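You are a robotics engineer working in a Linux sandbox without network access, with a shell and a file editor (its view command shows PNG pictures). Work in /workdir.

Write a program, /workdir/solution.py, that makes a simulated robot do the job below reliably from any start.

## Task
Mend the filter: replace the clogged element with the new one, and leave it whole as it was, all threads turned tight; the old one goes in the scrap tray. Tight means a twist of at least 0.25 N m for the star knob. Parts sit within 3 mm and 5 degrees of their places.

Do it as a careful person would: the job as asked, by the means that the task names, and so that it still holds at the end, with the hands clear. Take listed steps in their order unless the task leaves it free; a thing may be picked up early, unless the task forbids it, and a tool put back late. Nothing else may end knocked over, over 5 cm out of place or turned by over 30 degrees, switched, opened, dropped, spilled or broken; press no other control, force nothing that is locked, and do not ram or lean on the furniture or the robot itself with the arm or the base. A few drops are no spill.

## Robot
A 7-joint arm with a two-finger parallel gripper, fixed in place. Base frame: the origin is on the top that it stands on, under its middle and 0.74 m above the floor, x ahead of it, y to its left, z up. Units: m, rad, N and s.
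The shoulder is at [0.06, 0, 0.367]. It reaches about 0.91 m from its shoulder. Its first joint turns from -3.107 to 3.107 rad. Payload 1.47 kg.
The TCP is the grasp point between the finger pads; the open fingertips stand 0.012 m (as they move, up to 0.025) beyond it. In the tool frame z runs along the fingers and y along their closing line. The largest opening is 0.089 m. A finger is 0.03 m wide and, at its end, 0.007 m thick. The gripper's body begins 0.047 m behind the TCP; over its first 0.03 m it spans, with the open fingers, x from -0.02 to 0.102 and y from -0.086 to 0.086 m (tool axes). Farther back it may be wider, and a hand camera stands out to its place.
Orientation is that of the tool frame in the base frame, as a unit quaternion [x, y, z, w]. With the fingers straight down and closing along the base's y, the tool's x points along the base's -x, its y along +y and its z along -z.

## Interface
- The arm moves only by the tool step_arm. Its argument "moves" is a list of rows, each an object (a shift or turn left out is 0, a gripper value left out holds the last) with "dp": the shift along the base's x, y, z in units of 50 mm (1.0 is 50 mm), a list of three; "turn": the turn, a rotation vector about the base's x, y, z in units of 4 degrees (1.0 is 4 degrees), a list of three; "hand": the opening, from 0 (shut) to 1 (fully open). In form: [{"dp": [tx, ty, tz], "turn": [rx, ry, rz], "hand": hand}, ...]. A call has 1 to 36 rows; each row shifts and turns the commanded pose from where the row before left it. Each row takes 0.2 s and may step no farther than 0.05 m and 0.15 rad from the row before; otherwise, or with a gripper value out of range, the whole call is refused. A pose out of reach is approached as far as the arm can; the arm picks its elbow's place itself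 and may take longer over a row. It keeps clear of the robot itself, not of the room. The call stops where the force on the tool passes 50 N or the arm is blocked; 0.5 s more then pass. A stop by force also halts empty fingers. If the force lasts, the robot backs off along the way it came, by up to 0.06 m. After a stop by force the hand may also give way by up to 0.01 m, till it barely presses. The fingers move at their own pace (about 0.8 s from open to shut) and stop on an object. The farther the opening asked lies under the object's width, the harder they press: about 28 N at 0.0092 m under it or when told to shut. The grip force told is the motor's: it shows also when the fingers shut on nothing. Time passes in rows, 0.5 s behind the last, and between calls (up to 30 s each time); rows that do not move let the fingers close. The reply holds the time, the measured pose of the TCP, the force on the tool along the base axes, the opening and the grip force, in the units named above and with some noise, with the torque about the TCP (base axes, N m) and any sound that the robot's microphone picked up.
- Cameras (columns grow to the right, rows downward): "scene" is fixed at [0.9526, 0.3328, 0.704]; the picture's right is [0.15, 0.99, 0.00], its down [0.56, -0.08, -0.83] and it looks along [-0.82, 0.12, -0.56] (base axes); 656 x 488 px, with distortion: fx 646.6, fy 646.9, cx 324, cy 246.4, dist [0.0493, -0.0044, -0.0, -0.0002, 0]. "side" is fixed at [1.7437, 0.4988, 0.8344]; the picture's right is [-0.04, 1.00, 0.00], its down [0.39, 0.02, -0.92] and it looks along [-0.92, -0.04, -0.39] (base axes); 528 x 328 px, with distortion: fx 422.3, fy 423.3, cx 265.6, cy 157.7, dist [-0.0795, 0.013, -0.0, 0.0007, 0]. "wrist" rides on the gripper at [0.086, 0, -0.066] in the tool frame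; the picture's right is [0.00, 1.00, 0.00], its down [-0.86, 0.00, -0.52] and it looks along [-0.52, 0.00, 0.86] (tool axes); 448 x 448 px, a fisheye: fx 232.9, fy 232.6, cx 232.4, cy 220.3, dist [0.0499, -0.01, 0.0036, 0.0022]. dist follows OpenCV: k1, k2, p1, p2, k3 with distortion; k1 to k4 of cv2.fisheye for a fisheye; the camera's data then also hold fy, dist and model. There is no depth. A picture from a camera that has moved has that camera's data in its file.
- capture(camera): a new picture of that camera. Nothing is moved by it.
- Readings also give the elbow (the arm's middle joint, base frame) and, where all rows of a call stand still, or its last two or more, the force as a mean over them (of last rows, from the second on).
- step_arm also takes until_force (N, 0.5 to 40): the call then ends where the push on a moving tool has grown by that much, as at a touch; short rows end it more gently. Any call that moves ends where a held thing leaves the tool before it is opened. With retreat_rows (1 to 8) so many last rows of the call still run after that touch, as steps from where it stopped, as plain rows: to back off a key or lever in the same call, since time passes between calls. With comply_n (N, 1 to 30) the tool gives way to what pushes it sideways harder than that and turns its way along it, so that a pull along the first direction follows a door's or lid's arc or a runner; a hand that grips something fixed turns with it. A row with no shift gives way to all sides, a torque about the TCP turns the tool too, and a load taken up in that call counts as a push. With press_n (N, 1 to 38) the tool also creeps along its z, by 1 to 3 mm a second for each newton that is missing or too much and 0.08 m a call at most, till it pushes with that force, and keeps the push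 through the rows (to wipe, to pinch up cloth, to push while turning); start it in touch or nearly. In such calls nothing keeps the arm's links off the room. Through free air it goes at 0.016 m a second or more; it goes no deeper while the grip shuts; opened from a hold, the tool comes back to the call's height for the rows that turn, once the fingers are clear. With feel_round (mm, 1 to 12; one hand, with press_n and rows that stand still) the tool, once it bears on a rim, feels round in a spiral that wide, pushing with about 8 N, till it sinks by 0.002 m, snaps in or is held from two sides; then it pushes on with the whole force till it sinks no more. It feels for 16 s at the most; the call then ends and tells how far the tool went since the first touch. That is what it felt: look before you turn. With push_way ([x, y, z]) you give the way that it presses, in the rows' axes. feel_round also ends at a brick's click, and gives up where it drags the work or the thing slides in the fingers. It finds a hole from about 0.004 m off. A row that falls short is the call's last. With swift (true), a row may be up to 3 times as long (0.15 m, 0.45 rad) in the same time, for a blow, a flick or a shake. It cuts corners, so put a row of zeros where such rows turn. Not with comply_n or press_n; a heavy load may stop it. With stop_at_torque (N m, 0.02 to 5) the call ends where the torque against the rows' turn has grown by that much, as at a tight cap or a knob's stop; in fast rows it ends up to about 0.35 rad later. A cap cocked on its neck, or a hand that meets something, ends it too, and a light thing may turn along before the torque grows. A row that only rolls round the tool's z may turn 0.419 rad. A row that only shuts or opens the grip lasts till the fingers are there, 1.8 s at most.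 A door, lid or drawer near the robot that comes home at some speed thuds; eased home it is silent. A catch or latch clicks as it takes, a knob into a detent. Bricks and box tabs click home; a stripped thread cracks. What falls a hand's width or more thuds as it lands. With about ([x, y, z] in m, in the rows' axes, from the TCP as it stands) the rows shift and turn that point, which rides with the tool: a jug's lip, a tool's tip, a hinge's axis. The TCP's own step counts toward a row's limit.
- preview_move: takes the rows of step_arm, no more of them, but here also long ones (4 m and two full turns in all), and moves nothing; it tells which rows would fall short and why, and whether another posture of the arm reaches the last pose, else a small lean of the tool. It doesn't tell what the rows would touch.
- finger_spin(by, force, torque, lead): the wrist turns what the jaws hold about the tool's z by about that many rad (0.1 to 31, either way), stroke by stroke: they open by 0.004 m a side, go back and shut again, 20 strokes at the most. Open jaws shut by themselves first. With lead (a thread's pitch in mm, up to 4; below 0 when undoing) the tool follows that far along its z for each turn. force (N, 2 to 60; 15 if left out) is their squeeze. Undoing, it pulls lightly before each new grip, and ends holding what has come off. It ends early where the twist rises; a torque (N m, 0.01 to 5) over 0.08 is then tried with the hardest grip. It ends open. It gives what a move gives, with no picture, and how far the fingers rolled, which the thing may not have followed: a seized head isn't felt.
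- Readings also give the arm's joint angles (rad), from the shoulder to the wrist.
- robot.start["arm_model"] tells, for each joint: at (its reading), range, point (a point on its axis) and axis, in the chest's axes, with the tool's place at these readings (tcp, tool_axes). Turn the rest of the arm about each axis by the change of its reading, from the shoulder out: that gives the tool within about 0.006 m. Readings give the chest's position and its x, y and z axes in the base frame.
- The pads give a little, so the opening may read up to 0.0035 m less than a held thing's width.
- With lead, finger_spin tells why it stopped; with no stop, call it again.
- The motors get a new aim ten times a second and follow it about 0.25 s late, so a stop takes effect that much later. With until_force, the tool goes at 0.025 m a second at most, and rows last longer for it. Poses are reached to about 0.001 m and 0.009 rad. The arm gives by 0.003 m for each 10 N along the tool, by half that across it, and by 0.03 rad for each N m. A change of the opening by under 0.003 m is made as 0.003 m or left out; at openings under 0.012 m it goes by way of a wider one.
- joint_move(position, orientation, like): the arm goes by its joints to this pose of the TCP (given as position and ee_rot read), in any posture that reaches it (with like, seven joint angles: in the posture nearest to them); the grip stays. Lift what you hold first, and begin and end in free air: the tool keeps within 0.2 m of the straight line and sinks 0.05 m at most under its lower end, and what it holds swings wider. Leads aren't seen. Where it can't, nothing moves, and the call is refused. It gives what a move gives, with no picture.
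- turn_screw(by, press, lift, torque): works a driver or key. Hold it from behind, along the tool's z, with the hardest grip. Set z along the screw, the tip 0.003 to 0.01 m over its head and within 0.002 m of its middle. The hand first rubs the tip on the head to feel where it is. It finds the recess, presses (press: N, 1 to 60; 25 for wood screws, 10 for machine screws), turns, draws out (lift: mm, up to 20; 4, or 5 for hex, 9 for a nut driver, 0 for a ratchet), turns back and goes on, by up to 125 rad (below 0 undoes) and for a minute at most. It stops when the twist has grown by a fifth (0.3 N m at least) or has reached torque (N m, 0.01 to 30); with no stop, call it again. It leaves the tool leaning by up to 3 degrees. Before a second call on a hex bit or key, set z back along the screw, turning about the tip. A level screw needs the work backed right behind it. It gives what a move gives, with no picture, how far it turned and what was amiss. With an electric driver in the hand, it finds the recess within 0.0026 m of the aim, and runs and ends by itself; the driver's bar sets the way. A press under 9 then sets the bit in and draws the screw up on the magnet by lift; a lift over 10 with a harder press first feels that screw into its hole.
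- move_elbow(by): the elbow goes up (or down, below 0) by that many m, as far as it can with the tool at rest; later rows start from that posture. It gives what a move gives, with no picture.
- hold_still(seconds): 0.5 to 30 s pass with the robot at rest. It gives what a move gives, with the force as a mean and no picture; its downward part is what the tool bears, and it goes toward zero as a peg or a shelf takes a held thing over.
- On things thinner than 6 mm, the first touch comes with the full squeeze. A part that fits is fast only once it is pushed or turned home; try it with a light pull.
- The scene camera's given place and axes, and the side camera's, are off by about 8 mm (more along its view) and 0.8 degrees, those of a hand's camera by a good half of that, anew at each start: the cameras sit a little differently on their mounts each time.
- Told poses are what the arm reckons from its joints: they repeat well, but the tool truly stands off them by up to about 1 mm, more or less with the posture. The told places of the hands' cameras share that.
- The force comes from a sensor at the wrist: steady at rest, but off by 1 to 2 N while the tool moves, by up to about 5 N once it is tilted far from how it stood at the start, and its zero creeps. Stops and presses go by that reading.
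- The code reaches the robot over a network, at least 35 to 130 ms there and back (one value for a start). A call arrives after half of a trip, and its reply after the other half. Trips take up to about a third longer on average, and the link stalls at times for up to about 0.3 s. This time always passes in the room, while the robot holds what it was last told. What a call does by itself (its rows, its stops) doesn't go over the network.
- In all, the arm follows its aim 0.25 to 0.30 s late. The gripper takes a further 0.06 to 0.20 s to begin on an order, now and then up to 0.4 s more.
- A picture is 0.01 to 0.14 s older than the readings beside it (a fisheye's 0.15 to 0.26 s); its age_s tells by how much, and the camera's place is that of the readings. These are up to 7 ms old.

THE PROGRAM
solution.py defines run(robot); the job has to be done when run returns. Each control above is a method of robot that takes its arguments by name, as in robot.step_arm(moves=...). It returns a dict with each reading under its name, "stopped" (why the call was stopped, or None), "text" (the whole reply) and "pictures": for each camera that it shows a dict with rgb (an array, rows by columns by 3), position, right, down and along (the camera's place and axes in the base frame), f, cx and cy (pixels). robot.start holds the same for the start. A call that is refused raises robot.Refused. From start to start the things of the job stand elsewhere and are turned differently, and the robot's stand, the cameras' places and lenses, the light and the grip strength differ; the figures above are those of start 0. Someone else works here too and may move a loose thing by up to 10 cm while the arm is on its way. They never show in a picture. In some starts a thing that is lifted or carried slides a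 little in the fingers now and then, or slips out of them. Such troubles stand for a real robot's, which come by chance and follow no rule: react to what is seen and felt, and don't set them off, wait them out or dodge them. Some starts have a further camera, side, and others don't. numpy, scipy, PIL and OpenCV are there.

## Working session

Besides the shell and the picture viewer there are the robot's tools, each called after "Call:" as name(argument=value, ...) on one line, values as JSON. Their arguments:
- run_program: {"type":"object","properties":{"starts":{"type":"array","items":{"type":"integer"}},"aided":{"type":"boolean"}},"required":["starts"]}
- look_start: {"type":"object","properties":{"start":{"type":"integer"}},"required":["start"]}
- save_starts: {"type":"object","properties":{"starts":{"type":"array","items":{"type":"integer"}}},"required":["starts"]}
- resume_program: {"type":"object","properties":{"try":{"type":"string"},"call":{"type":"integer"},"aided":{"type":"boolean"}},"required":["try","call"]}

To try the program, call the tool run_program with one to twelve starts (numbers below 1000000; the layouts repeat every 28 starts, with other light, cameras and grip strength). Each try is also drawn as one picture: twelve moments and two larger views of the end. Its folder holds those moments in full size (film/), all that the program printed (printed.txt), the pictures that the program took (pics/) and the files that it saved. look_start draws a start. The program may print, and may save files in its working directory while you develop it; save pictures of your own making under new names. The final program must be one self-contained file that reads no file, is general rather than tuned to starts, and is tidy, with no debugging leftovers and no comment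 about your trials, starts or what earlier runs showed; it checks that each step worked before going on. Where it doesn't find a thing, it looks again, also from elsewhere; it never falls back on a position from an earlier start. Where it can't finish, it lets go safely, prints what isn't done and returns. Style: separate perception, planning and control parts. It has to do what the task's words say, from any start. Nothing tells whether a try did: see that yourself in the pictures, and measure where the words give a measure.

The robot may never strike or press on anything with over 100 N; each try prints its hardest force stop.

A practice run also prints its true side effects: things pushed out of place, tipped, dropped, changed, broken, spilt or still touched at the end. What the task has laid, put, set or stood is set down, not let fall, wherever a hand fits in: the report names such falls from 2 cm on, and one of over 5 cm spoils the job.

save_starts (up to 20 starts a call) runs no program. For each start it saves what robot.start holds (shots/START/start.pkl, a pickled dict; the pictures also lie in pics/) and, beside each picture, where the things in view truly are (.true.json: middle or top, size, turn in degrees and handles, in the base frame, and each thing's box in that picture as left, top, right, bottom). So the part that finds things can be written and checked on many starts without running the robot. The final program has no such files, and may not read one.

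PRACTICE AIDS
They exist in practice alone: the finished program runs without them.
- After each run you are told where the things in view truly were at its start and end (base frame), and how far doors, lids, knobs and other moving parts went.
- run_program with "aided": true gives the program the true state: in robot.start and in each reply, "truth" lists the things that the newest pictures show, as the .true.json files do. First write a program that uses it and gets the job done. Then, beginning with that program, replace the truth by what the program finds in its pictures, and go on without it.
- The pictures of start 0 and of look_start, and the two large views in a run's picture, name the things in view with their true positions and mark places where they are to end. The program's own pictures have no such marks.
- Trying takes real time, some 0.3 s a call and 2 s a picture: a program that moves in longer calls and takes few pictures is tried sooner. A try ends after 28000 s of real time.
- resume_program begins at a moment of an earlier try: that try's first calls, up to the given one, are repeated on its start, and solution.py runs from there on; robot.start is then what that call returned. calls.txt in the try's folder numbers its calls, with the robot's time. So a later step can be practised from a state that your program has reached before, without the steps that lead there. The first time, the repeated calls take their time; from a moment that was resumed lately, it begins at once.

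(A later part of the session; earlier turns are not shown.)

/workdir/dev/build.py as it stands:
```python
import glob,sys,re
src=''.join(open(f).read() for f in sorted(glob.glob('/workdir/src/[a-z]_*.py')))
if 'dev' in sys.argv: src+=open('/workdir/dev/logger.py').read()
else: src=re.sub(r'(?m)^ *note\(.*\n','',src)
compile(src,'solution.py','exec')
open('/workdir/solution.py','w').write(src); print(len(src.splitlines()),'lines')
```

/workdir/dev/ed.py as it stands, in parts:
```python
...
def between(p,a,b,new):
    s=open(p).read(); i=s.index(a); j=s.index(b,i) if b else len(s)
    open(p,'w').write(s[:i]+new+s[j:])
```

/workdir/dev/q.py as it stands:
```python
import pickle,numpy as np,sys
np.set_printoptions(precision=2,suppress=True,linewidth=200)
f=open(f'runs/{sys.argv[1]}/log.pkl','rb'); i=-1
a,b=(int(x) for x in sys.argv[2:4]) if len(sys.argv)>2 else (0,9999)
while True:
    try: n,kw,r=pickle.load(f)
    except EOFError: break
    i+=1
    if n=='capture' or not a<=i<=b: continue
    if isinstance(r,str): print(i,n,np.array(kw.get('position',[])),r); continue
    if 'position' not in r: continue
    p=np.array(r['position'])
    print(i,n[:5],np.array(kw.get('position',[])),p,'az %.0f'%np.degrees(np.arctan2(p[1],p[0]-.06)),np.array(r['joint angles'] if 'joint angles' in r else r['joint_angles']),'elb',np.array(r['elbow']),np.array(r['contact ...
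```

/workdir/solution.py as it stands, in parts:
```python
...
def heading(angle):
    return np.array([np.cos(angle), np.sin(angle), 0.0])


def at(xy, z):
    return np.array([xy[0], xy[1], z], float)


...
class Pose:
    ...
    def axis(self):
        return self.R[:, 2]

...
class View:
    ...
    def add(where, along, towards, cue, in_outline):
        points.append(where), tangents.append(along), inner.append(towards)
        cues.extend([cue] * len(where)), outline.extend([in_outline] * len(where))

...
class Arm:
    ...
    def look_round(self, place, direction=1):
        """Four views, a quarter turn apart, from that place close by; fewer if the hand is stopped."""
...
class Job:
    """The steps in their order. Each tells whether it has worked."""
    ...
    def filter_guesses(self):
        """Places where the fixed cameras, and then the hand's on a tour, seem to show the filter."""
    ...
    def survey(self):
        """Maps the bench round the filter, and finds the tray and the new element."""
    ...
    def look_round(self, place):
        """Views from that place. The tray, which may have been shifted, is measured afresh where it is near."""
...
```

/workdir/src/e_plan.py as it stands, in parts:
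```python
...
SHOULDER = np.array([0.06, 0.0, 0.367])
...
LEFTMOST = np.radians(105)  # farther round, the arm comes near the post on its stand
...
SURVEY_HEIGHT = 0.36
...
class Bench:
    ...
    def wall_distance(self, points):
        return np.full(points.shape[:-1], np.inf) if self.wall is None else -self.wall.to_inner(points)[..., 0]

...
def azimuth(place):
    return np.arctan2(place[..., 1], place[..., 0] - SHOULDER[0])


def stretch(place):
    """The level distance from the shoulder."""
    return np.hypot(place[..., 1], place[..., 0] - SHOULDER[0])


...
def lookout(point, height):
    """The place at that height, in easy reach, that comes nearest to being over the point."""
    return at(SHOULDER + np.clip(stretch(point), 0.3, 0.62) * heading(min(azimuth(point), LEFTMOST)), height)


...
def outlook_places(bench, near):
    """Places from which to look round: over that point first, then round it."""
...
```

```bash
cd /workdir && cat > dev/elbows.py <<'E'
import pickle,numpy as np,glob,sys
np.set_printoptions(precision=2,suppress=True,linewidth=200)
W=pickle.load(open('dev/W.pkl','rb'))
def load(p):
    f=open(p,'rb')
    while True:
        try: yield pickle.load(f)
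        except Exception: return
for p in sorted(glob.glob('runs/'+(sys.argv[1] if len(sys.argv)>1 else '0[2-5]*')+'/log.pkl')):
    lay=int(p.split('start')[1].split('/')[0])%28
    if lay not in (13,14,16): continue
    n,o=W[lay]; best=(9,)
    for i,(name,kw,r) in enumerate(load(p)):
        if isinstance(r,dict) and 'elbow' in r:
            d=o-np.array(r['elbow'])@n
            if d<best[0]: best=(d,i,np.array(r['position']),np.array(r['elbow']))
    if len(best)>1: print(p[5:-8],lay,'%.3f'%best[0],*best[1:],'r %.2f'%np.hypot(best[2][0]-.06,best[2][1]),'calls',i)
E
python3 dev/elbows.py; python3 - <<'E'
import cv2,numpy as np
ims=[cv2.imread(p) for p in ['/workdir/runs/055_start405/pics/000_side.png']+sorted(__import__('glob').glob('/workdir/runs/055_start405/film/*'))[-2:-1]]
ims=[cv2.resize(i,(700,440)) for i in ims]; cv2.imwrite('/workdir/v.png',np.hstack(ims))
E
```

```text
020_start69 13 0.212 0 [0.34 0.32 0.43] [ 0.05 -0.    0.67] r 0.42 calls 21
020_start70 14 0.286 0 [-0.06  0.5   0.35] [0.04 0.09 0.65] r 0.52 calls 21
020_start72 16 0.371 0 [ 0.19 -0.42  0.42] [ 0.07 -0.01  0.66] r 0.44 calls 21
029_start153 13 0.218 0 [0.28 0.4  0.36] [0.08 0.04 0.66] r 0.46 calls 342
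029_start154 14 0.170 201 [0.25 0.33 0.33] [-0.07  0.06  0.63] r 0.38 calls 338
029_start156 16 0.270 346 [ 0.37 -0.12  0.41] [-0.05 -0.04  0.64] r 0.33 calls 346
034_start181 13 0.211 0 [0.34 0.36 0.37] [0.08 0.03 0.66] r 0.46 calls 417
034_start182 14 0.265 160 [0.27 0.55 0.33] [0.02 0.2  0.58] r 0.59 calls 373
040_start184 16 0.186 356 [ 0.35 -0.15  0.33] [-0.08 -0.12  0.6 ] r 0.32 calls 358
052_start405 13 0.177 208 [-0.02  0.43  0.33] [0.15 0.05 0.65] r 0.44 calls 306
052_start406 14 0.247 131 [0.25 0.33 0.33] [ 0.   -0.01  0.66] r 0.38 calls 340
053_start405 13 0.331 0 [-0.22  0.49  0.4 ] [0.01 0.13 0.63] r 0.56 calls 3
053_start406 14 0.187 19 [0.33 0.12 0.36] [-0.06 -0.05  0.64] r 0.30 calls 76
053_start408 16 0.241 73 [ 0.29 -0.57  0.33] [ 0.08 -0.21  0.58] r 0.62 calls 75
054_start405 13 0.331 0 [-0.22  0.49  0.4 ] [0.01 0.13 0.63] r 0.56 calls 19
055_start405 13 0.065 19 [-0.02  0.31  0.36] [ 0.21 -0.05  0.62] r 0.32 calls 20
```

View /workdir/v.png

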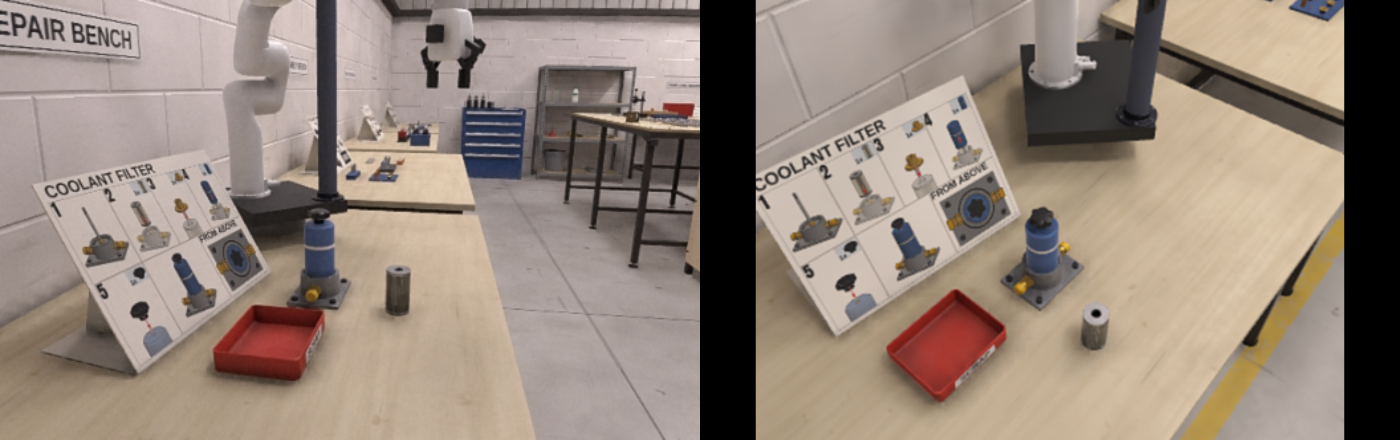

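```bash
cd /workdir && python3 - <<'E'
import sys; sys.path.insert(0,'dev')
from ed import *
P='src/e_plan.py'
between(P,'def lookout(point, height):','def outlook_places(','''def lookout(point, height, roomy=False):
    """The place at that height, in easy reach, that comes nearest to being over the point.
    Close in, the elbow swings out backwards, which is for a robot that stands clear of the wall."""
    distance = np.clip(stretch(point), 0.3 if roomy else 0.42, 0.62)
    return at(SHOULDER + distance * heading(min(azimuth(point), LEFTMOST)), height)


def tour_places(chart, home):
    """Places in easy reach, on either side of that one, with bare bench all round them."""
    places = chart.points[chart.room > 0.12]
    places = places[(np.abs(stretch(places) - 0.52) < 0.1) & (azimuth(places) < LEFTMOST)]
    aims = [SHOULDER + 0.46 * heading(azimuth(home) + turn) for turn in (0.7, -0.7) if len(places)]
    return [places[np.linalg.norm(places - aim, axis=1).argmin()] for aim in aims]


def outlook_over(bench, point):
    """The place high over the bench, in easy reach and clear of the wall, from which to look round that point."""
    roomy = bench.wall_distance(SHOULDER) > 0.32
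    places = [lookout(SHOULDER + stretch(point) * heading(angle), SURVEY_HEIGHT - 0.03, roomy)
              for angle in np.linspace(azimuth(point), azimuth(bench.axis), 30)]
    return next((place for place in places if bench.wall_distance(place) > 0.14), places[-1])


''')
E
python3 dev/build.py dev && cat >> solution.py <<'E'

def _do(job):
    job.arm.fixed_cameras = []
    print('guesses', [g[:2].round(2).tolist() for g in filter(workable, job.filter_guesses())], 'stopped', job.arm.stopped)
    job.survey(); print('axis', job.bench.axis.round(3), 'wall %.2f' % job.bench.wall_distance(job.bench.axis))
    for near in (SHOULDER + 0.25 * heading(azimuth(job.bench.axis) + a) for a in (0.9, -0.5)):
        n = len(job.look_round(outlook_over(job.bench, near)))
        print('look', n, 'az %.0f' % np.degrees(azimuth(job.arm.pose.p)), 'wall %.2f' % job.bench.wall_distance(job.arm.pose.p), end='; ')
Job.do = _do
E
```

```text
1851 lines
```

Call:
run_program(starts=[405,433,406,408,425,421], aided=true)

```text
start 405: the program ran to its end; ended at 112 s after 75 calls; force stops 0; side effects: none; picture: runs/056_start405/film.png
truly, at the start (base frame, m): new element middle [0.049, 0.653, 0.04], turned -52.0 degrees; filter bowl middle [0.127, 0.509, 0.092], turned -135.0 degrees; star knob middle [0.127, 0.509, 0.156], turned -135.0 degrees; scrap tray top [0.297, 0.65, 0.004], turned -135.0 degrees
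truly, at the end (base frame, m): new element middle [0.049, 0.653, 0.04], turned -52.0 degrees; filter bowl middle [0.127, 0.509, 0.092], turned -135.0 degrees; star knob middle [0.127, 0.509, 0.156], turned -135.0 degrees; scrap tray top [0.297, 0.65, 0.004], turned -135.0 degrees; coolant filter leaflet middle [0.386, 0.409, 0.133], turned -142.0 degrees
guesses [[0.12, 0.51], [0.12, 0.51], [0.12, 0.51]] stopped None
axis [0.127 0.509 0.   ] wall 0.53
look 4 az 105 wall 0.58; look 4 az 54 wall 0.28; The filter is mended.

start 433: the program ran to its end; ended at 110 s after 75 calls; force stops 0; side effects: none; picture: runs/056_start433/film.png
truly, at the start (base frame, m): new element middle [0.049, 0.653, 0.04], turned -52.0 degrees; filter bowl middle [0.127, 0.509, 0.092], turned -135.0 degrees; star knob middle [0.127, 0.509, 0.156], turned -135.0 degrees; scrap tray top [0.297, 0.65, 0.004], turned -135.0 degrees
truly, at the end (base frame, m): new element middle [0.049, 0.653, 0.04], turned -52.0 degrees; filter bowl middle [0.127, 0.509, 0.092], turned -135.0 degrees; star knob middle [0.127, 0.509, 0.156], turned -135.0 degrees; scrap tray top [0.297, 0.65, 0.004], turned -135.0 degrees; coolant filter leaflet middle [0.386, 0.409, 0.133], turned -142.0 degrees
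guesses [[0.12, 0.51], [0.13, 0.51], [0.13, 0.51]] stopped None
axis [0.129 0.508 0.   ] wall 0.52
look 4 az 105 wall 0.57; look 4 az 54 wall 0.27; The filter is mended.

start 406: the program ran to its end; ended at 85 s after 57 calls; force stops 0; side effects: none; picture: runs/056_start406/film.png
truly, at the start (base frame, m): new element middle [0.148, 0.671, 0.04], turned -166.0 degrees; filter bowl middle [0.27, 0.55, 0.092], turned 90.0 degrees; star knob middle [0.27, 0.55, 0.156], turned 90.0 degrees; scrap tray top [0.25, 0.33, 0.004], turned 90.0 degrees; coolant filter leaflet middle [-0.095, 0.558, 0.133], turned 95.0 degrees
truly, at the end (base frame, m): new element middle [0.148, 0.671, 0.04], turned -166.0 degrees; filter bowl middle [0.27, 0.55, 0.092], turned 90.0 degrees; star knob middle [0.27, 0.55, 0.156], turned 90.0 degrees; scrap tray top [0.25, 0.33, 0.004], turned 90.0 degrees; scrap tray middle [0.25, 0.33, 0.018], turned 90.0 degrees
guesses [[0.26, 0.54]] stopped None
axis [0.27  0.549 0.   ] wall 0.53
look 4 az 105 wall 0.21; look 4 az 40 wall 0.64; The filter is mended.

start 408: the program ran to its end; ended at 116 s after 75 calls; force stops 0; side effects: none; picture: runs/056_start408/film.png
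truly, at the start (base frame, m): new element middle [0.308, -0.161, 0.04], turned -175.0 degrees; filter bowl middle [0.509, -0.269, 0.092], turned 135.0 degrees; star knob middle [0.509, -0.269, 0.156], turned 135.0 degrees; scrap tray top [0.651, -0.438, 0.004], turned 135.0 degrees; coolant filter leaflet middle [0.319, -0.399, 0.133], turned 137.0 degrees
truly, at the end (base frame, m): new element middle [0.308, -0.161, 0.04], turned -175.0 degrees; filter bowl middle [0.509, -0.269, 0.092], turned 135.0 degrees; star knob middle [0.509, -0.269, 0.156], turned 135.0 degrees; scrap tray top [0.651, -0.438, 0.004], turned 135.0 degrees; coolant filter leaflet middle [0.319, -0.399, 0.133], turned 137.0 degrees
guesses [[0.5, -0.27], [0.51, -0.26], [0.51, -0.26]] stopped None
axis [ 0.509 -0.27   0.   ] wall 0.51
look 4 az 21 wall 0.65; look 4 az -60 wall 0.31; The filter is mended.

start 425: the program ran to its end; ended at 109 s after 75 calls; force stops 0; side effects: none; picture: runs/056_start425/film.png
truly, at the start (base frame, m): new element middle [0.591, -0.337, 0.04], turned 165.0 degrees; filter bowl middle [0.445, -0.262, 0.092], turned -45.0 degrees; star knob middle [0.445, -0.262, 0.156], turned -45.0 degrees; scrap tray top [0.304, -0.092, 0.004], turned -45.0 degrees
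truly, at the end (base frame, m): new element middle [0.591, -0.337, 0.04], turned 165.0 degrees; filter bowl middle [0.445, -0.262, 0.092], turned -45.0 degrees; star knob middle [0.445, -0.262, 0.156], turned -45.0 degrees; scrap tray top [0.304, -0.092, 0.004], turned -45.0 degrees
guesses [[0.45, -0.26], [0.45, -0.26], [0.45, -0.26]] stopped None
axis [ 0.446 -0.262  0.   ] wall 0.51
look 4 az 17 wall 0.33; look 4 az -63 wall 0.69; The filter is mended.

start 421: the program ran to its end; ended at 107 s after 75 calls; force stops 0; side effects: none; picture: runs/056_start421/film.png
truly, at the start (base frame, m): new element middle [0.178, -0.686, 0.04], turned -46.0 degrees; filter bowl middle [0.23, -0.55, 0.092], turned -90.0 degrees; star knob middle [0.23, -0.55, 0.156], turned -90.0 degrees; scrap tray top [0.25, -0.33, 0.004], turned -90.0 degrees
truly, at the end (base frame, m): new element middle [0.178, -0.686, 0.04], turned -46.0 degrees; filter bowl middle [0.23, -0.55, 0.092], turned -90.0 degrees; star knob middle [0.23, -0.55, 0.156], turned -90.0 degrees; scrap tray top [0.25, -0.33, 0.004], turned -90.0 degrees
guesses [[0.24, -0.53], [0.25, -0.48], [0.23, -0.55]] stopped None
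axis [ 0.23  -0.551  0.   ] wall 0.52
look 4 az -21 wall 0.41; look 4 az -101 wall 0.75; The filter is mended.
```

```bash
cd /workdir && python3 dev/elbows.py '056*'
```

```text
056_start405 13 0.188 75 [0.31 0.34 0.41] [ 0.07 -0.02  0.66] r 0.42 calls 75
056_start406 14 0.297 0 [-0.1   0.4   0.37] [0.05 0.   0.66] r 0.43 calls 57
056_start408 16 0.196 73 [ 0.21 -0.26  0.33] [-0.15 -0.04  0.57] r 0.30 calls 75
056_start433 13 0.188 75 [0.31 0.34 0.41] [ 0.07 -0.02  0.66] r 0.42 calls 75
```

```bash
cd /workdir && cp -r src src_v9 && python3 dev/build.py && md5sum solution.py && awk 'length>120' solution.py | wc -l && grep -nE "note\(|truth|open\(|pickle|start [0-9]|trial" solution.py; python3 -m pyflakes solution.py 2>&1 | head
```

```text
1789 lines
7e54c89c7dadcf014fa3dc19c9020a7b  solution.py
0
python3.13: No module named pyflakes
```

Call:
run_program(starts=[260,261,262,263,264,265,266,267,268,269,270,271])

```text
start 260: the program ran to its end; ended at 474 s after 233 calls; force stops 0; side effects: none; picture: runs/057_start260/film.png
truly, at the start (base frame, m): new element middle [0.604, 0.392, 0.04], turned 20.0 degrees; filter bowl middle [0.438, 0.41, 0.092], turned 45.0 degrees; star knob middle [0.438, 0.41, 0.156], turned 45.0 degrees; scrap tray top [0.269, 0.269, 0.004], turned 45.0 degrees; coolant filter leaflet middle [0.171, 0.511, 0.133], turned 53.0 degrees; scrap tray middle [0.269, 0.269, 0.018], turned 45.0 degrees
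truly, at the end (base frame, m): new element middle [0.438, 0.41, 0.08], turned 32.0 degrees; filter bowl middle [0.438, 0.41, 0.092], turned 42.0 degrees; star knob middle [0.438, 0.41, 0.156], turned -32.0 degrees; clogged element middle [0.272, 0.273, 0.044], turned 45.0 degrees; scrap tray top [0.269, 0.269, 0.004], turned 45.0 degrees; coolant filter leaflet middle [0.171, 0.511, 0.133], turned 53.0 degrees; scrap tray middle [0.269, 0.269, 0.018], turned 45.0 degrees
The star knob bears a twist of 0.40 N m.
The filter is mended.

start 261: the program ran to its end; ended at 458 s after 233 calls; force stops 0; side effects: none; picture: runs/057_start261/film.png
truly, at the start (base frame, m): new element middle [0.278, -0.73, 0.04], turned -46.0 degrees; filter bowl middle [0.23, -0.6, 0.092], turned -90.0 degrees; star knob middle [0.23, -0.6, 0.156], turned -90.0 degrees; scrap tray top [0.25, -0.38, 0.004], turned -90.0 degrees
truly, at the end (base frame, m): new element middle [0.23, -0.6, 0.08], turned -17.0 degrees; filter bowl middle [0.23, -0.6, 0.092], turned -90.0 degrees; star knob middle [0.23, -0.6, 0.156], turned 42.0 degrees; clogged element middle [0.253, -0.384, 0.044], turned -79.0 degrees; scrap tray top [0.25, -0.38, 0.004], turned -90.0 degrees; coolant filter leaflet middle [0.513, -0.667, 0.133], turned -95.0 degrees; scrap tray middle [0.25, -0.38, 0.018], turned -90.0 degrees
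The star knob bears a twist of 0.47 N m.
The filter is mended.

start 262: the program ran to its end; ended at 488 s after 240 calls; force stops 0; side effects: none; picture: runs/057_start262/film.png
truly, at the start (base frame, m): new element middle [0.266, 0.686, 0.04], turned -111.0 degrees; filter bowl middle [0.191, 0.516, 0.092], turned 45.0 degrees; star knob middle [0.191, 0.516, 0.156], turned 45.0 degrees; scrap tray top [0.021, 0.375, 0.004], turned 45.0 degrees; coolant filter leaflet middle [0.066, 0.705, 0.133], turned 45.0 degrees; scrap tray middle [0.021, 0.375, 0.018], turned 45.0 degrees
truly, at the end (base frame, m): new element middle [0.191, 0.517, 0.08], turned -108.0 degrees; filter bowl middle [0.191, 0.517, 0.092], turned 47.0 degrees; star knob middle [0.191, 0.516, 0.156], turned -8.0 degrees; clogged element middle [0.022, 0.378, 0.044], turned 95.0 degrees; scrap tray top [0.021, 0.375, 0.004], turned 45.0 degrees; coolant filter leaflet middle [0.066, 0.705, 0.133], turned 45.0 degrees; scrap tray middle [0.021, 0.375, 0.018], turned 45.0 degrees
The star knob bears a twist of 0.35 N m.
The star knob bears a twist of 0.71 N m.
The filter is mended.

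start 263: the program ran to its end; ended at 461 s after 233 calls; force stops 0; side effects: none; picture: runs/057_start263/film.png
truly, at the start (base frame, m): new element middle [0.262, 0.316, 0.04], turned 114.0 degrees; filter bowl middle [0.23, 0.45, 0.092], turned -90.0 degrees; star knob middle [0.23, 0.45, 0.156], turned -90.0 degrees; scrap tray top [0.25, 0.67, 0.004], turned -90.0 degrees
truly, at the end (base frame, m): new element middle [0.23, 0.45, 0.08], turned 126.0 degrees; filter bowl middle [0.23, 0.451, 0.092], turned -90.0 degrees; star knob middle [0.23, 0.45, 0.156], turned -130.0 degrees; clogged element middle [0.253, 0.666, 0.044], turned -86.0 degrees; scrap tray top [0.25, 0.67, 0.004], turned -90.0 degrees; coolant filter leaflet middle [0.472, 0.56, 0.133], turned -88.0 degrees; scrap tray middle [0.25, 0.67, 0.018], turned -90.0 degrees
The star knob bears a twist of 0.45 N m.
The filter is mended.

start 264: the program ran to its end; ended at 475 s after 233 calls; force stops 0; side effects: none; picture: runs/057_start264/film.png
truly, at the start (base frame, m): new element middle [0.71, -0.259, 0.04], turned 87.0 degrees; filter bowl middle [0.587, -0.262, 0.092], turned -45.0 degrees; star knob middle [0.587, -0.262, 0.156], turned -45.0 degrees; scrap tray top [0.445, -0.092, 0.004], turned -45.0 degrees
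truly, at the end (base frame, m): new element middle [0.586, -0.261, 0.08], turned 82.0 degrees; filter bowl middle [0.586, -0.261, 0.092], turned -45.0 degrees; star knob middle [0.587, -0.262, 0.156], turned -74.0 degrees; clogged element middle [0.451, -0.096, 0.044], turned -32.0 degrees; scrap tray top [0.445, -0.092, 0.004], turned -45.0 degrees; coolant filter leaflet middle [0.806, -0.108, 0.133], turned -36.0 degrees; scrap tray middle [0.445, -0.092, 0.018], turned -45.0 degrees
The star knob bears a twist of 0.59 N m.
The filter is mended.

start 265: the program ran to its end; ended at 534 s after 252 calls; force stops 0; side effects: none; picture: runs/057_start265/film.png
truly, at the start (base frame, m): new element middle [0.049, 0.653, 0.04], turned -52.0 degrees; filter bowl middle [0.127, 0.509, 0.092], turned -135.0 degrees; star knob middle [0.127, 0.509, 0.156], turned -135.0 degrees; scrap tray top [0.297, 0.65, 0.004], turned -135.0 degrees; coolant filter leaflet middle [0.386, 0.409, 0.133], turned -142.0 degrees
truly, at the end (base frame, m): new element middle [0.127, 0.509, 0.08], turned -60.0 degrees; filter bowl middle [0.128, 0.509, 0.092], turned -132.0 degrees; star knob middle [0.127, 0.509, 0.156], turned -176.0 degrees; clogged element middle [0.295, 0.648, 0.044], turned -155.0 degrees; scrap tray top [0.297, 0.65, 0.004], turned -135.0 degrees; coolant filter leaflet middle [0.386, 0.409, 0.133], turned -142.0 degrees; scrap tray middle [0.297, 0.65, 0.018], turned -135.0 degrees
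The star knob bears a twist of 0.54 N m.
The filter is mended.

start 266: the program ran to its end; ended at 473 s after 233 calls; force stops 0; side effects: none; picture: runs/057_start266/film.png
truly, at the start (base frame, m): new element middle [0.148, 0.671, 0.04], turned -166.0 degrees; filter bowl middle [0.27, 0.55, 0.092], turned 90.0 degrees; star knob middle [0.27, 0.55, 0.156], turned 90.0 degrees; scrap tray top [0.25, 0.33, 0.004], turned 90.0 degrees; coolant filter leaflet middle [-0.095, 0.558, 0.133], turned 95.0 degrees
truly, at the end (base frame, m): new element middle [0.27, 0.55, 0.08], turned 180.0 degrees; filter bowl middle [0.27, 0.551, 0.092], turned 90.0 degrees; star knob middle [0.27, 0.55, 0.156], turned 111.0 degrees; clogged element middle [0.247, 0.334, 0.044], turned 81.0 degrees; scrap tray top [0.25, 0.33, 0.004], turned 90.0 degrees; scrap tray middle [0.25, 0.33, 0.018], turned 90.0 degrees; coolant filter leaflet middle [-0.095, 0.558, 0.133], turned 95.0 degrees
The star knob bears a twist of 0.71 N m.
The filter is mended.

start 267: the program ran to its end; ended at 475 s after 233 calls; force stops 0; side effects: none; picture: runs/057_start267/film.png
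truly, at the start (base frame, m): new element middle [0.119, -0.455, 0.04], turned -152.0 degrees; filter bowl middle [0.23, -0.6, 0.092], turned -90.0 degrees; star knob middle [0.23, -0.6, 0.156], turned -90.0 degrees; scrap tray top [0.25, -0.38, 0.004], turned -90.0 degrees; scrap tray middle [0.25, -0.38, 0.018], turned -90.0 degrees
truly, at the end (base frame, m): new element middle [0.23, -0.6, 0.08], turned -145.0 degrees; filter bowl middle [0.23, -0.6, 0.092], turned -90.0 degrees; star knob middle [0.23, -0.6, 0.156], turned -126.0 degrees; clogged element middle [0.25, -0.386, 0.044], turned -79.0 degrees; scrap tray top [0.25, -0.38, 0.004], turned -90.0 degrees; scrap tray middle [0.25, -0.38, 0.018], turned -90.0 degrees; coolant filter leaflet middle [0.57, -0.572, 0.133], turned -78.0 degrees
The star knob bears a twist of 0.56 N m.
The filter is mended.

start 268: the program ran to its end; ended at 490 s after 239 calls; force stops 0; side effects: none; picture: runs/057_start268/film.png
truly, at the start (base frame, m): new element middle [0.308, -0.161, 0.04], turned -175.0 degrees; filter bowl middle [0.509, -0.269, 0.092], turned 135.0 degrees; star knob middle [0.509, -0.269, 0.156], turned 135.0 degrees; scrap tray top [0.651, -0.438, 0.004], turned 135.0 degrees
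truly, at the end (base frame, m): new element middle [0.509, -0.268, 0.08], turned -164.0 degrees; filter bowl middle [0.509, -0.268, 0.092], turned 135.0 degrees; star knob middle [0.509, -0.269, 0.156], turned 101.0 degrees; clogged element middle [0.627, -0.414, 0.044], turned 129.0 degrees; scrap tray top [0.651, -0.438, 0.004], turned 135.0 degrees; coolant filter leaflet middle [0.319, -0.399, 0.133], turned 137.0 degrees; scrap tray middle [0.651, -0.438, 0.018], turned 135.0 degrees
The star knob bears a twist of 0.62 N m.
The filter is mended.

start 269: the program ran to its end; ended at 497 s after 240 calls; force stops 0; side effects: none; picture: runs/057_start269/film.png
truly, at the start (base frame, m): new element middle [0.735, -0.314, 0.04], turned 7.0 degrees; filter bowl middle [0.552, -0.297, 0.092], turned -45.0 degrees; star knob middle [0.552, -0.297, 0.156], turned -45.0 degrees; scrap tray top [0.41, -0.127, 0.004], turned -45.0 degrees
truly, at the end (base frame, m): new element middle [0.552, -0.297, 0.08], turned 5.0 degrees; filter bowl middle [0.552, -0.297, 0.092], turned -44.0 degrees; star knob middle [0.552, -0.297, 0.156], turned -81.0 degrees; clogged element middle [0.412, -0.128, 0.044], turned -34.0 degrees; scrap tray top [0.41, -0.127, 0.004], turned -45.0 degrees; scrap tray middle [0.41, -0.127, 0.018], turned -45.0 degrees; coolant filter leaflet middle [0.794, -0.054, 0.133], turned -57.0 degrees
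The star knob bears a twist of 0.52 N m.
The filter is mended.

start 270: the program ran to its end; ended at 493 s after 247 calls; force stops 0; side effects: none; picture: runs/057_start270/film.png
truly, at the start (base frame, m): new element middle [0.637, -0.308, 0.04], turned 93.0 degrees; filter bowl middle [0.516, -0.191, 0.092], turned -45.0 degrees; star knob middle [0.516, -0.191, 0.156], turned -45.0 degrees; scrap tray top [0.375, -0.021, 0.004], turned -45.0 degrees
truly, at the end (base frame, m): new element middle [0.517, -0.191, 0.08], turned 93.0 degrees; filter bowl middle [0.517, -0.192, 0.092], turned -45.0 degrees; star knob middle [0.516, -0.191, 0.156], turned -71.0 degrees; clogged element middle [0.377, -0.023, 0.044], turned -27.0 degrees; scrap tray top [0.375, -0.021, 0.004], turned -45.0 degrees; coolant filter leaflet middle [0.778, -0.085, 0.133], turned -53.0 degrees; scrap tray middle [0.375, -0.021, 0.018], turned -45.0 degrees
The star knob bears a twist of 0.53 N m.
The filter is mended.

start 271: the program ran to its end; ended at 463 s after 233 calls; force stops 0; side effects: none; picture: runs/057_start271/film.png
truly, at the start (base frame, m): new element middle [0.334, -0.686, 0.04], turned -36.0 degrees; filter bowl middle [0.23, -0.6, 0.092], turned -90.0 degrees; star knob middle [0.23, -0.6, 0.156], turned -90.0 degrees; scrap tray top [0.25, -0.38, 0.004], turned -90.0 degrees; scrap tray middle [0.25, -0.38, 0.018], turned -90.0 degrees
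truly, at the end (base frame, m): new element middle [0.23, -0.6, 0.08], turned -42.0 degrees; filter bowl middle [0.231, -0.601, 0.092], turned -89.0 degrees; star knob middle [0.23, -0.6, 0.156], turned 149.0 degrees; clogged element middle [0.252, -0.381, 0.044], turned -79.0 degrees; scrap tray top [0.25, -0.38, 0.004], turned -90.0 degrees; scrap tray middle [0.25, -0.38, 0.018], turned -90.0 degrees; coolant filter leaflet middle [0.537, -0.582, 0.133], turned -81.0 degrees
The star knob bears a twist of 0.73 N m.
The filter is mended.
```

```bash
cd /workdir; cat dev/fin.py dev/seq.py; python3 dev/seq.py 057; python3 dev/fin.py 057
```

```text
# fin.py RUNPREFIX : crops of the rod's stack from the last wrist picture that shows brass on it, for each run; axis from the argument list
import sys,glob,json,os,re
exec(open('/workdir/solution.py').read())
def view(f):
    p=json.load(open(f[:-4]+'.json')); p['rgb']=cv2.imread(f)[...,::-1]; return View(p)
def crop(v,c,size,half):
    px=v.project(np.array(c)); s=size/2/(v.focal[0]*half/np.linalg.norm(v.camera.p-c))
    return cv2.warpAffine(v.rgb.astype(np.uint8),np.array([[s,0,size/2-s*px[0]],[0,s,size/2-s*px[1]]]),(size,size),flags=cv2.INTER_CUBIC)
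def axis_of(d):
    F=sorted(glob.glob(d+'/pics/*_wrist.png')); return np.mean([view(f).camera.p for f in F[5:9]],0)*[1,1,0]
if __name__=='__main__' and sys.argv[0].endswith('fin.py'):
    ims=[]
    for d in sorted(glob.glob(f'/workdir/runs/{sys.argv[1]}_*')):
        a=axis_of(d); c=a+0.13*UP; best=None
        for f in sorted(glob.glob(d+'/pics/*_wrist.png'))[-1:18:-1]:
            v=view(f); px=v.project(c)
            if not (10<px[0]<438 and 10<px[1]<438): continue
            if v.cue_at('blue',a+BOWL.ring(0.14,0.02,12))[0].mean()<0.2: best=f,v; break
        im=crop(best[1],c,200,0.075) if best else np.zeros((200,200,3),np.uint8)
        cv2.putText(im,d[-3:]+(' #'+os.path.basename(best[0])[:3] if best else ''),(3,14),0,0.5,(255,255,0),1); ims.append(im)
    while len(ims)%6: ims.append(np.zeros_like(ims[0]))
    cv2.imwrite('/workdir/v.png',np.vstack([np.hstack(ims[i:i+6]) for i in range(0,len(ims),6)])[...,::-1])
# seq.py RUN : the calls before each search (c=capture, s=step), and the sim time
import sys,glob
for d in sorted(glob.glob(f'/workdir/runs/{sys.argv[1]}_*')):
    C=[l.split() for l in open(d+'/calls.txt')]; k=''.join({'capture':'c','step_arm':'s','joint_move':'J','preview_move':'p','finger_spin':'F','hold_still':'h'}[c[3]] for c in C)
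    J=[i for i,x in enumerate(k) if x=='J']
    if len(J)!=2 or len(k)!=237: print(d[-3:],len(k),k[max(J[1]-45,0):] if len(sys.argv)>2 else ' '.join(f'{i+1}:{k[i-14:i+1]}' for i in J[1:]))
260 233 114:sssssspscsssssJ
261 233 114:sssssspscsssssJ
262 240 116:sssssspscsssssJ
263 233 114:sssssspscsssssJ
264 233 114:sssssspscsssssJ
265 252 109:pscsssssssssssJ 130:scsssspscsssssJ
266 233 114:sssssspscsssssJ
267 233 114:sssssspscsssssJ
268 239 114:sssssspscsssssJ
269 240 114:sssssspscsssssJ
270 247 114:sssssspscsssssJ 128:JscscscscscscsJ
271 233 114:sssssspscsssssJ
```

View /workdir/v.png

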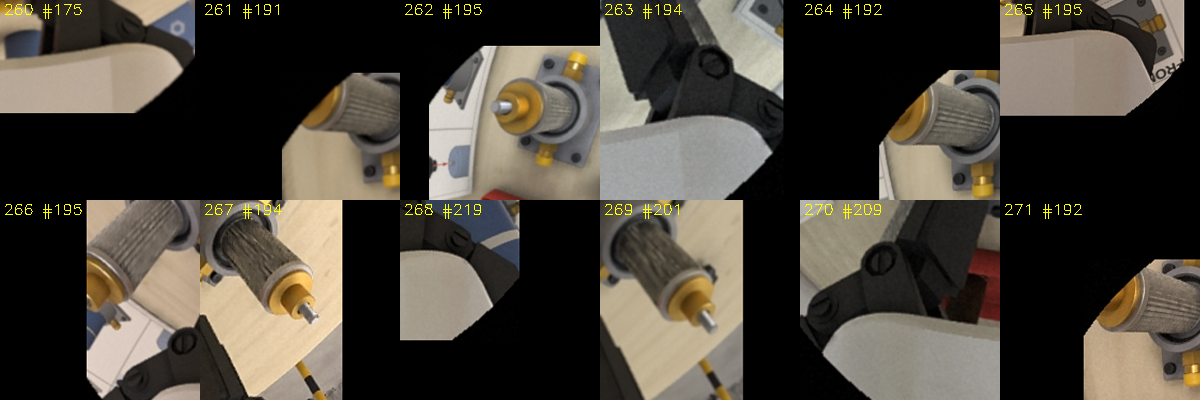

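```bash
cd /workdir && cat > dev/frames.py <<'E'
# frames.py RUN starts frames : film frames, one row a start
import sys,glob,cv2,numpy as np,os
rows=[]
for s in sys.argv[2].split(','):
    F=sorted(glob.glob(f'/workdir/runs/{sys.argv[1]}_start{s}/film/*')); r=[]
    for k in map(int,sys.argv[3].split(',')):
        im=cv2.resize(cv2.imread(F[k])[:,52:588],(375,280),interpolation=cv2.INTER_AREA); cv2.putText(im,s+' '+os.path.basename(F[k])[:-4],(3,16),0,0.55,(0,0,255),2); r.append(im)
    rows.append(np.hstack(r))
cv2.imwrite('/workdir/v.png',np.vstack(rows))
E
python3 dev/frames.py 057 260,263,265,268,270 6,7,8,11; sed -n 92,132p runs/057_start265/calls.txt | awk '{printf "%s:%s:%s ",$1,$2,substr($4,1,4)}'; echo; sed -n 108,140p runs/057_start270/calls.txt | awk '{printf "%s:%s:%s ",$1,$2,substr($4,1,4)}'; cat dev/why.py
```

```text
92:176.8:step 93:178.3:step 94:180.9:step 95:181.2:prev 96:187.2:step 97:187.3:capt 98:191.8:step 99:195.2:step 100:196.4:step 101:197.7:step 102:204.3:step 103:208.6:step 104:210.6:step 105:213.0:step 106:213.8:step 107:215.5:step 108:220.8:step 109:221.7:join 110:222.9:step 111:223.1:capt 112:224.9:step 113:225.1:capt 114:227.0:step 115:227.1:capt 116:229.0:step 117:229.1:capt 118:241.0:step 119:245.2:step 120:247.0:step 121:253.7:step 122:253.9:prev 123:256.8:step 124:256.9:capt 125:261.6:step 126:263.4:step 127:264.7:step 128:266.1:step 129:271.2:step 130:272.3:join 131:273.6:step 132:273.7:capt 
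108:205.8:capt 109:210.2:step 110:212.9:step 111:214.1:step 112:215.5:step 113:220.9:step 114:222.4:join 115:223.6:step 116:223.7:capt 117:225.6:step 118:225.6:capt 119:227.5:step 120:227.5:capt 121:229.4:step 122:229.4:capt 123:237.3:step 124:237.4:capt 125:239.4:step 126:239.5:capt 127:245.0:step 128:247.2:join 129:248.4:step 130:248.5:capt 131:250.3:step 132:250.4:capt 133:252.2:step 134:252.3:capt 135:254.1:step 136:254.2:capt 137:271.3:step 138:271.3:capt 139:273.5:step 140:273.6:capt # why.py RUN:CALL ... : crops of the search views that follow a call, and film frames
import sys,glob,cv2,numpy as np,os
ims=[]
for a in sys.argv[1:]:
    r,n=a.split(':'); d=glob.glob(f'/workdir/runs/{r}')[0]
    for k in n.split(','):
        f=glob.glob(f'{d}/pics/{int(k):03d}_*.png') if k.isdigit() else glob.glob(f'{d}/film/{k[1:]}_*.png')
        im=cv2.imread(f[0]); h,w=im.shape[:2]; im=cv2.resize(im[:,(w-h)//2:(w+h)//2],(280,280),interpolation=cv2.INTER_AREA)
        cv2.putText(im,d[-3:]+' '+os.path.basename(f[0])[:-4],(3,14),0,0.5,(0,255,255),1); ims.append(im)
while len(ims)%4: ims.append(ims[0]*0)
cv2.imwrite('/workdir/v.png',np.vstack([np.hstack(ims[i:i+4]) for i in range(0,len(ims),4)]))
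```

View /workdir/v.png

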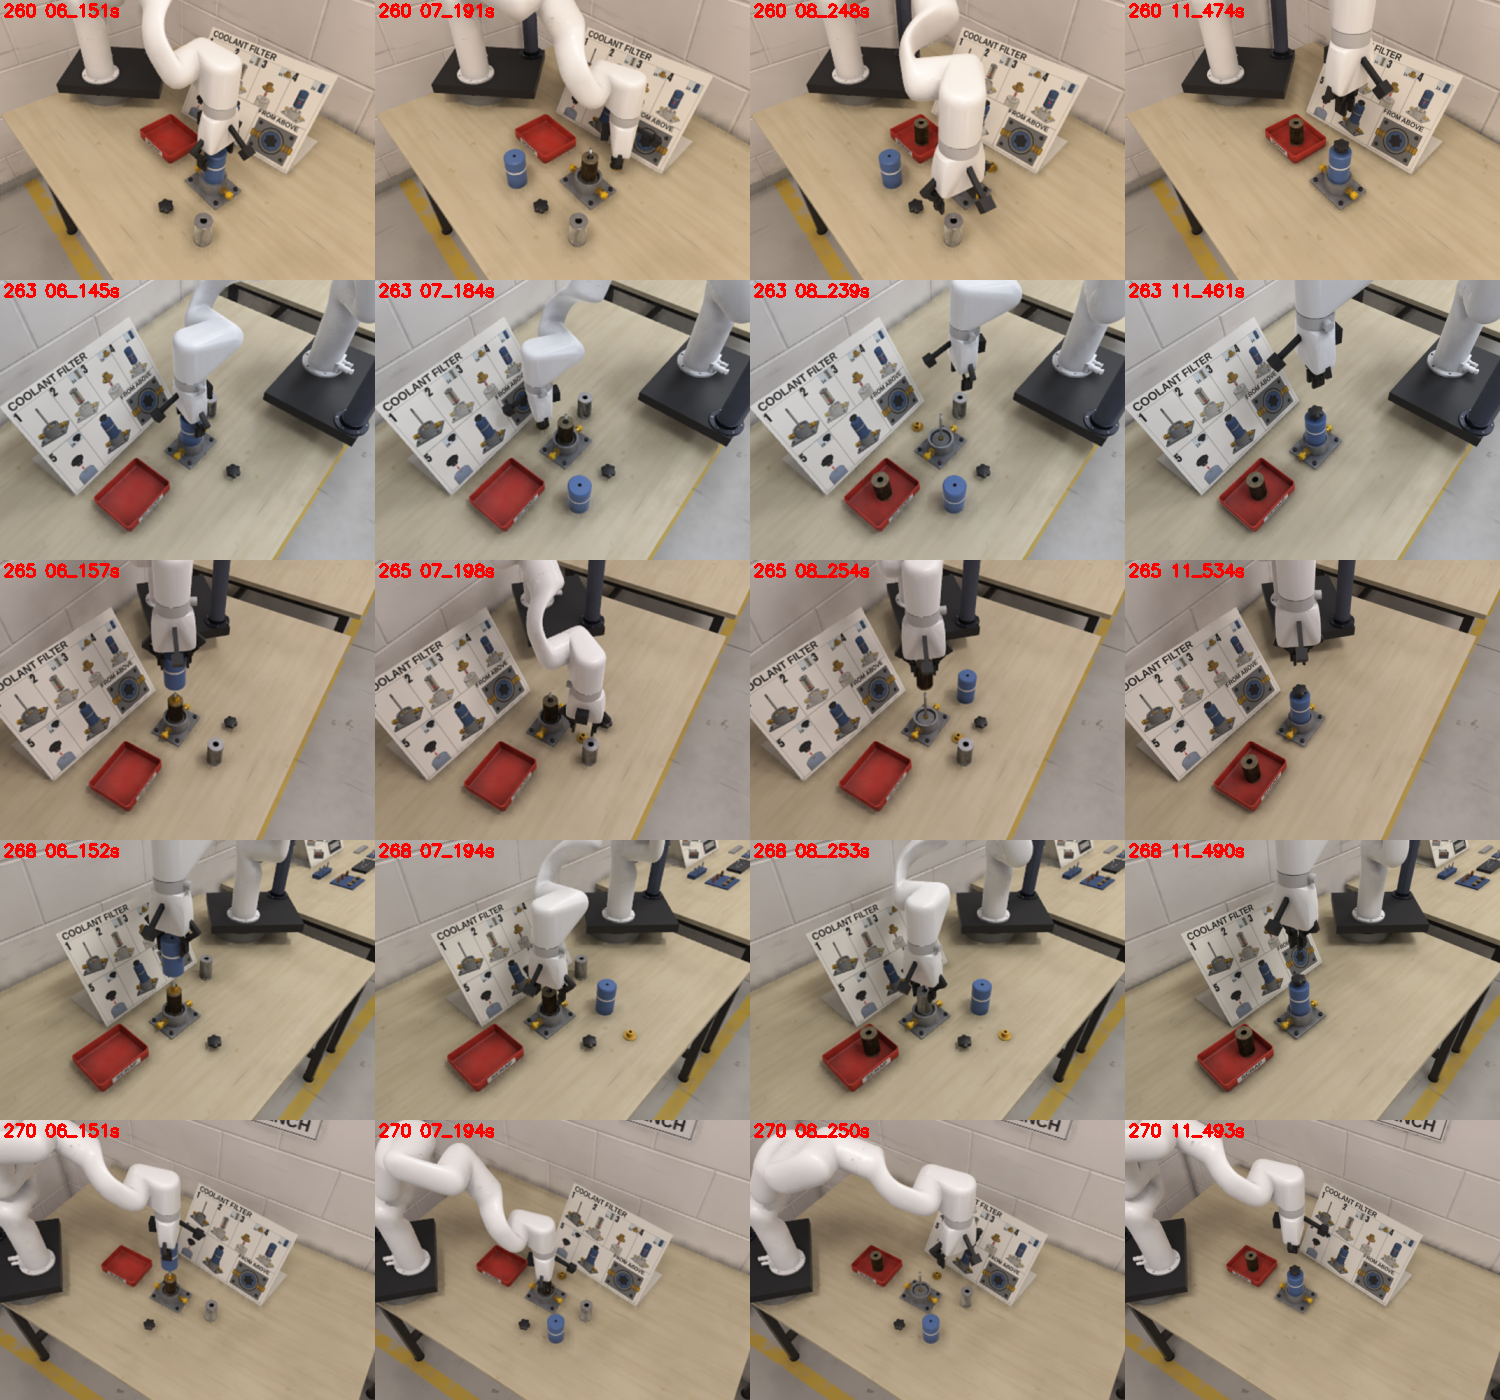

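```bash
cd /workdir && ls runs/057_start265/pics | grep png | tr '\n' ' '; python3 - <<'E'
import ast,re
s=open('/workdir/solution.py').read(); t=ast.parse(s)
names=set()
for n in ast.walk(t):
    if isinstance(n,(ast.FunctionDef,ast.ClassDef)): names.add(n.name)
for n in t.body:
    if isinstance(n,ast.Assign):
        for x in ast.walk(n.targets[0]):
            if isinstance(x,ast.Name): names.add(x.id)
    if isinstance(n,(ast.Import,ast.ImportFrom)):
        for a in n.names: names.add(a.asname or a.name)
print('\nunused:',[n for n in names if len(re.findall(r'\b'+n+r'\b',s))<2])
for f in ast.walk(t):
    if isinstance(f,ast.FunctionDef):
        st={x.id for x in ast.walk(f) if isinstance(x,ast.Name) and isinstance(x.ctx,ast.Store)}|{a.arg for a in f.args.args}
        ld={x.id for x in ast.walk(f) if isinstance(x,ast.Name) and isinstance(x.ctx,ast.Load)}
        if st-ld-{'_','self'}: print(f.name,st-ld-{'_','self'})
E
python3 dev/why.py 057_start265:$(ls runs/057_start265/pics | grep _wrist.png | cut -c1-3 | awk '$1>=110 && $1<=122' | tr '\n' ',' | sed 's/,$//')
```

```text
000_scene.png 000_side.png 000_wrist.png 001_scene.png 005_wrist.png 007_wrist.png 010_wrist.png 012_wrist.png 015_wrist.png 017_wrist.png 019_wrist.png 022_wrist.png 096_wrist.png 110_wrist.png 124_wrist.png 141_wrist.png 143_wrist.png 145_wrist.png 147_wrist.png 156_wrist.png 165_wrist.png 167_wrist.png 169_wrist.png 171_wrist.png 174_wrist.png 176_wrist.png 193_wrist.png 195_wrist.png 211_wrist.png 213_wrist.png 233_wrist.png 235_wrist.png 
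unused: ['__matmul__', '__hash__', 'run', '__eq__']
```

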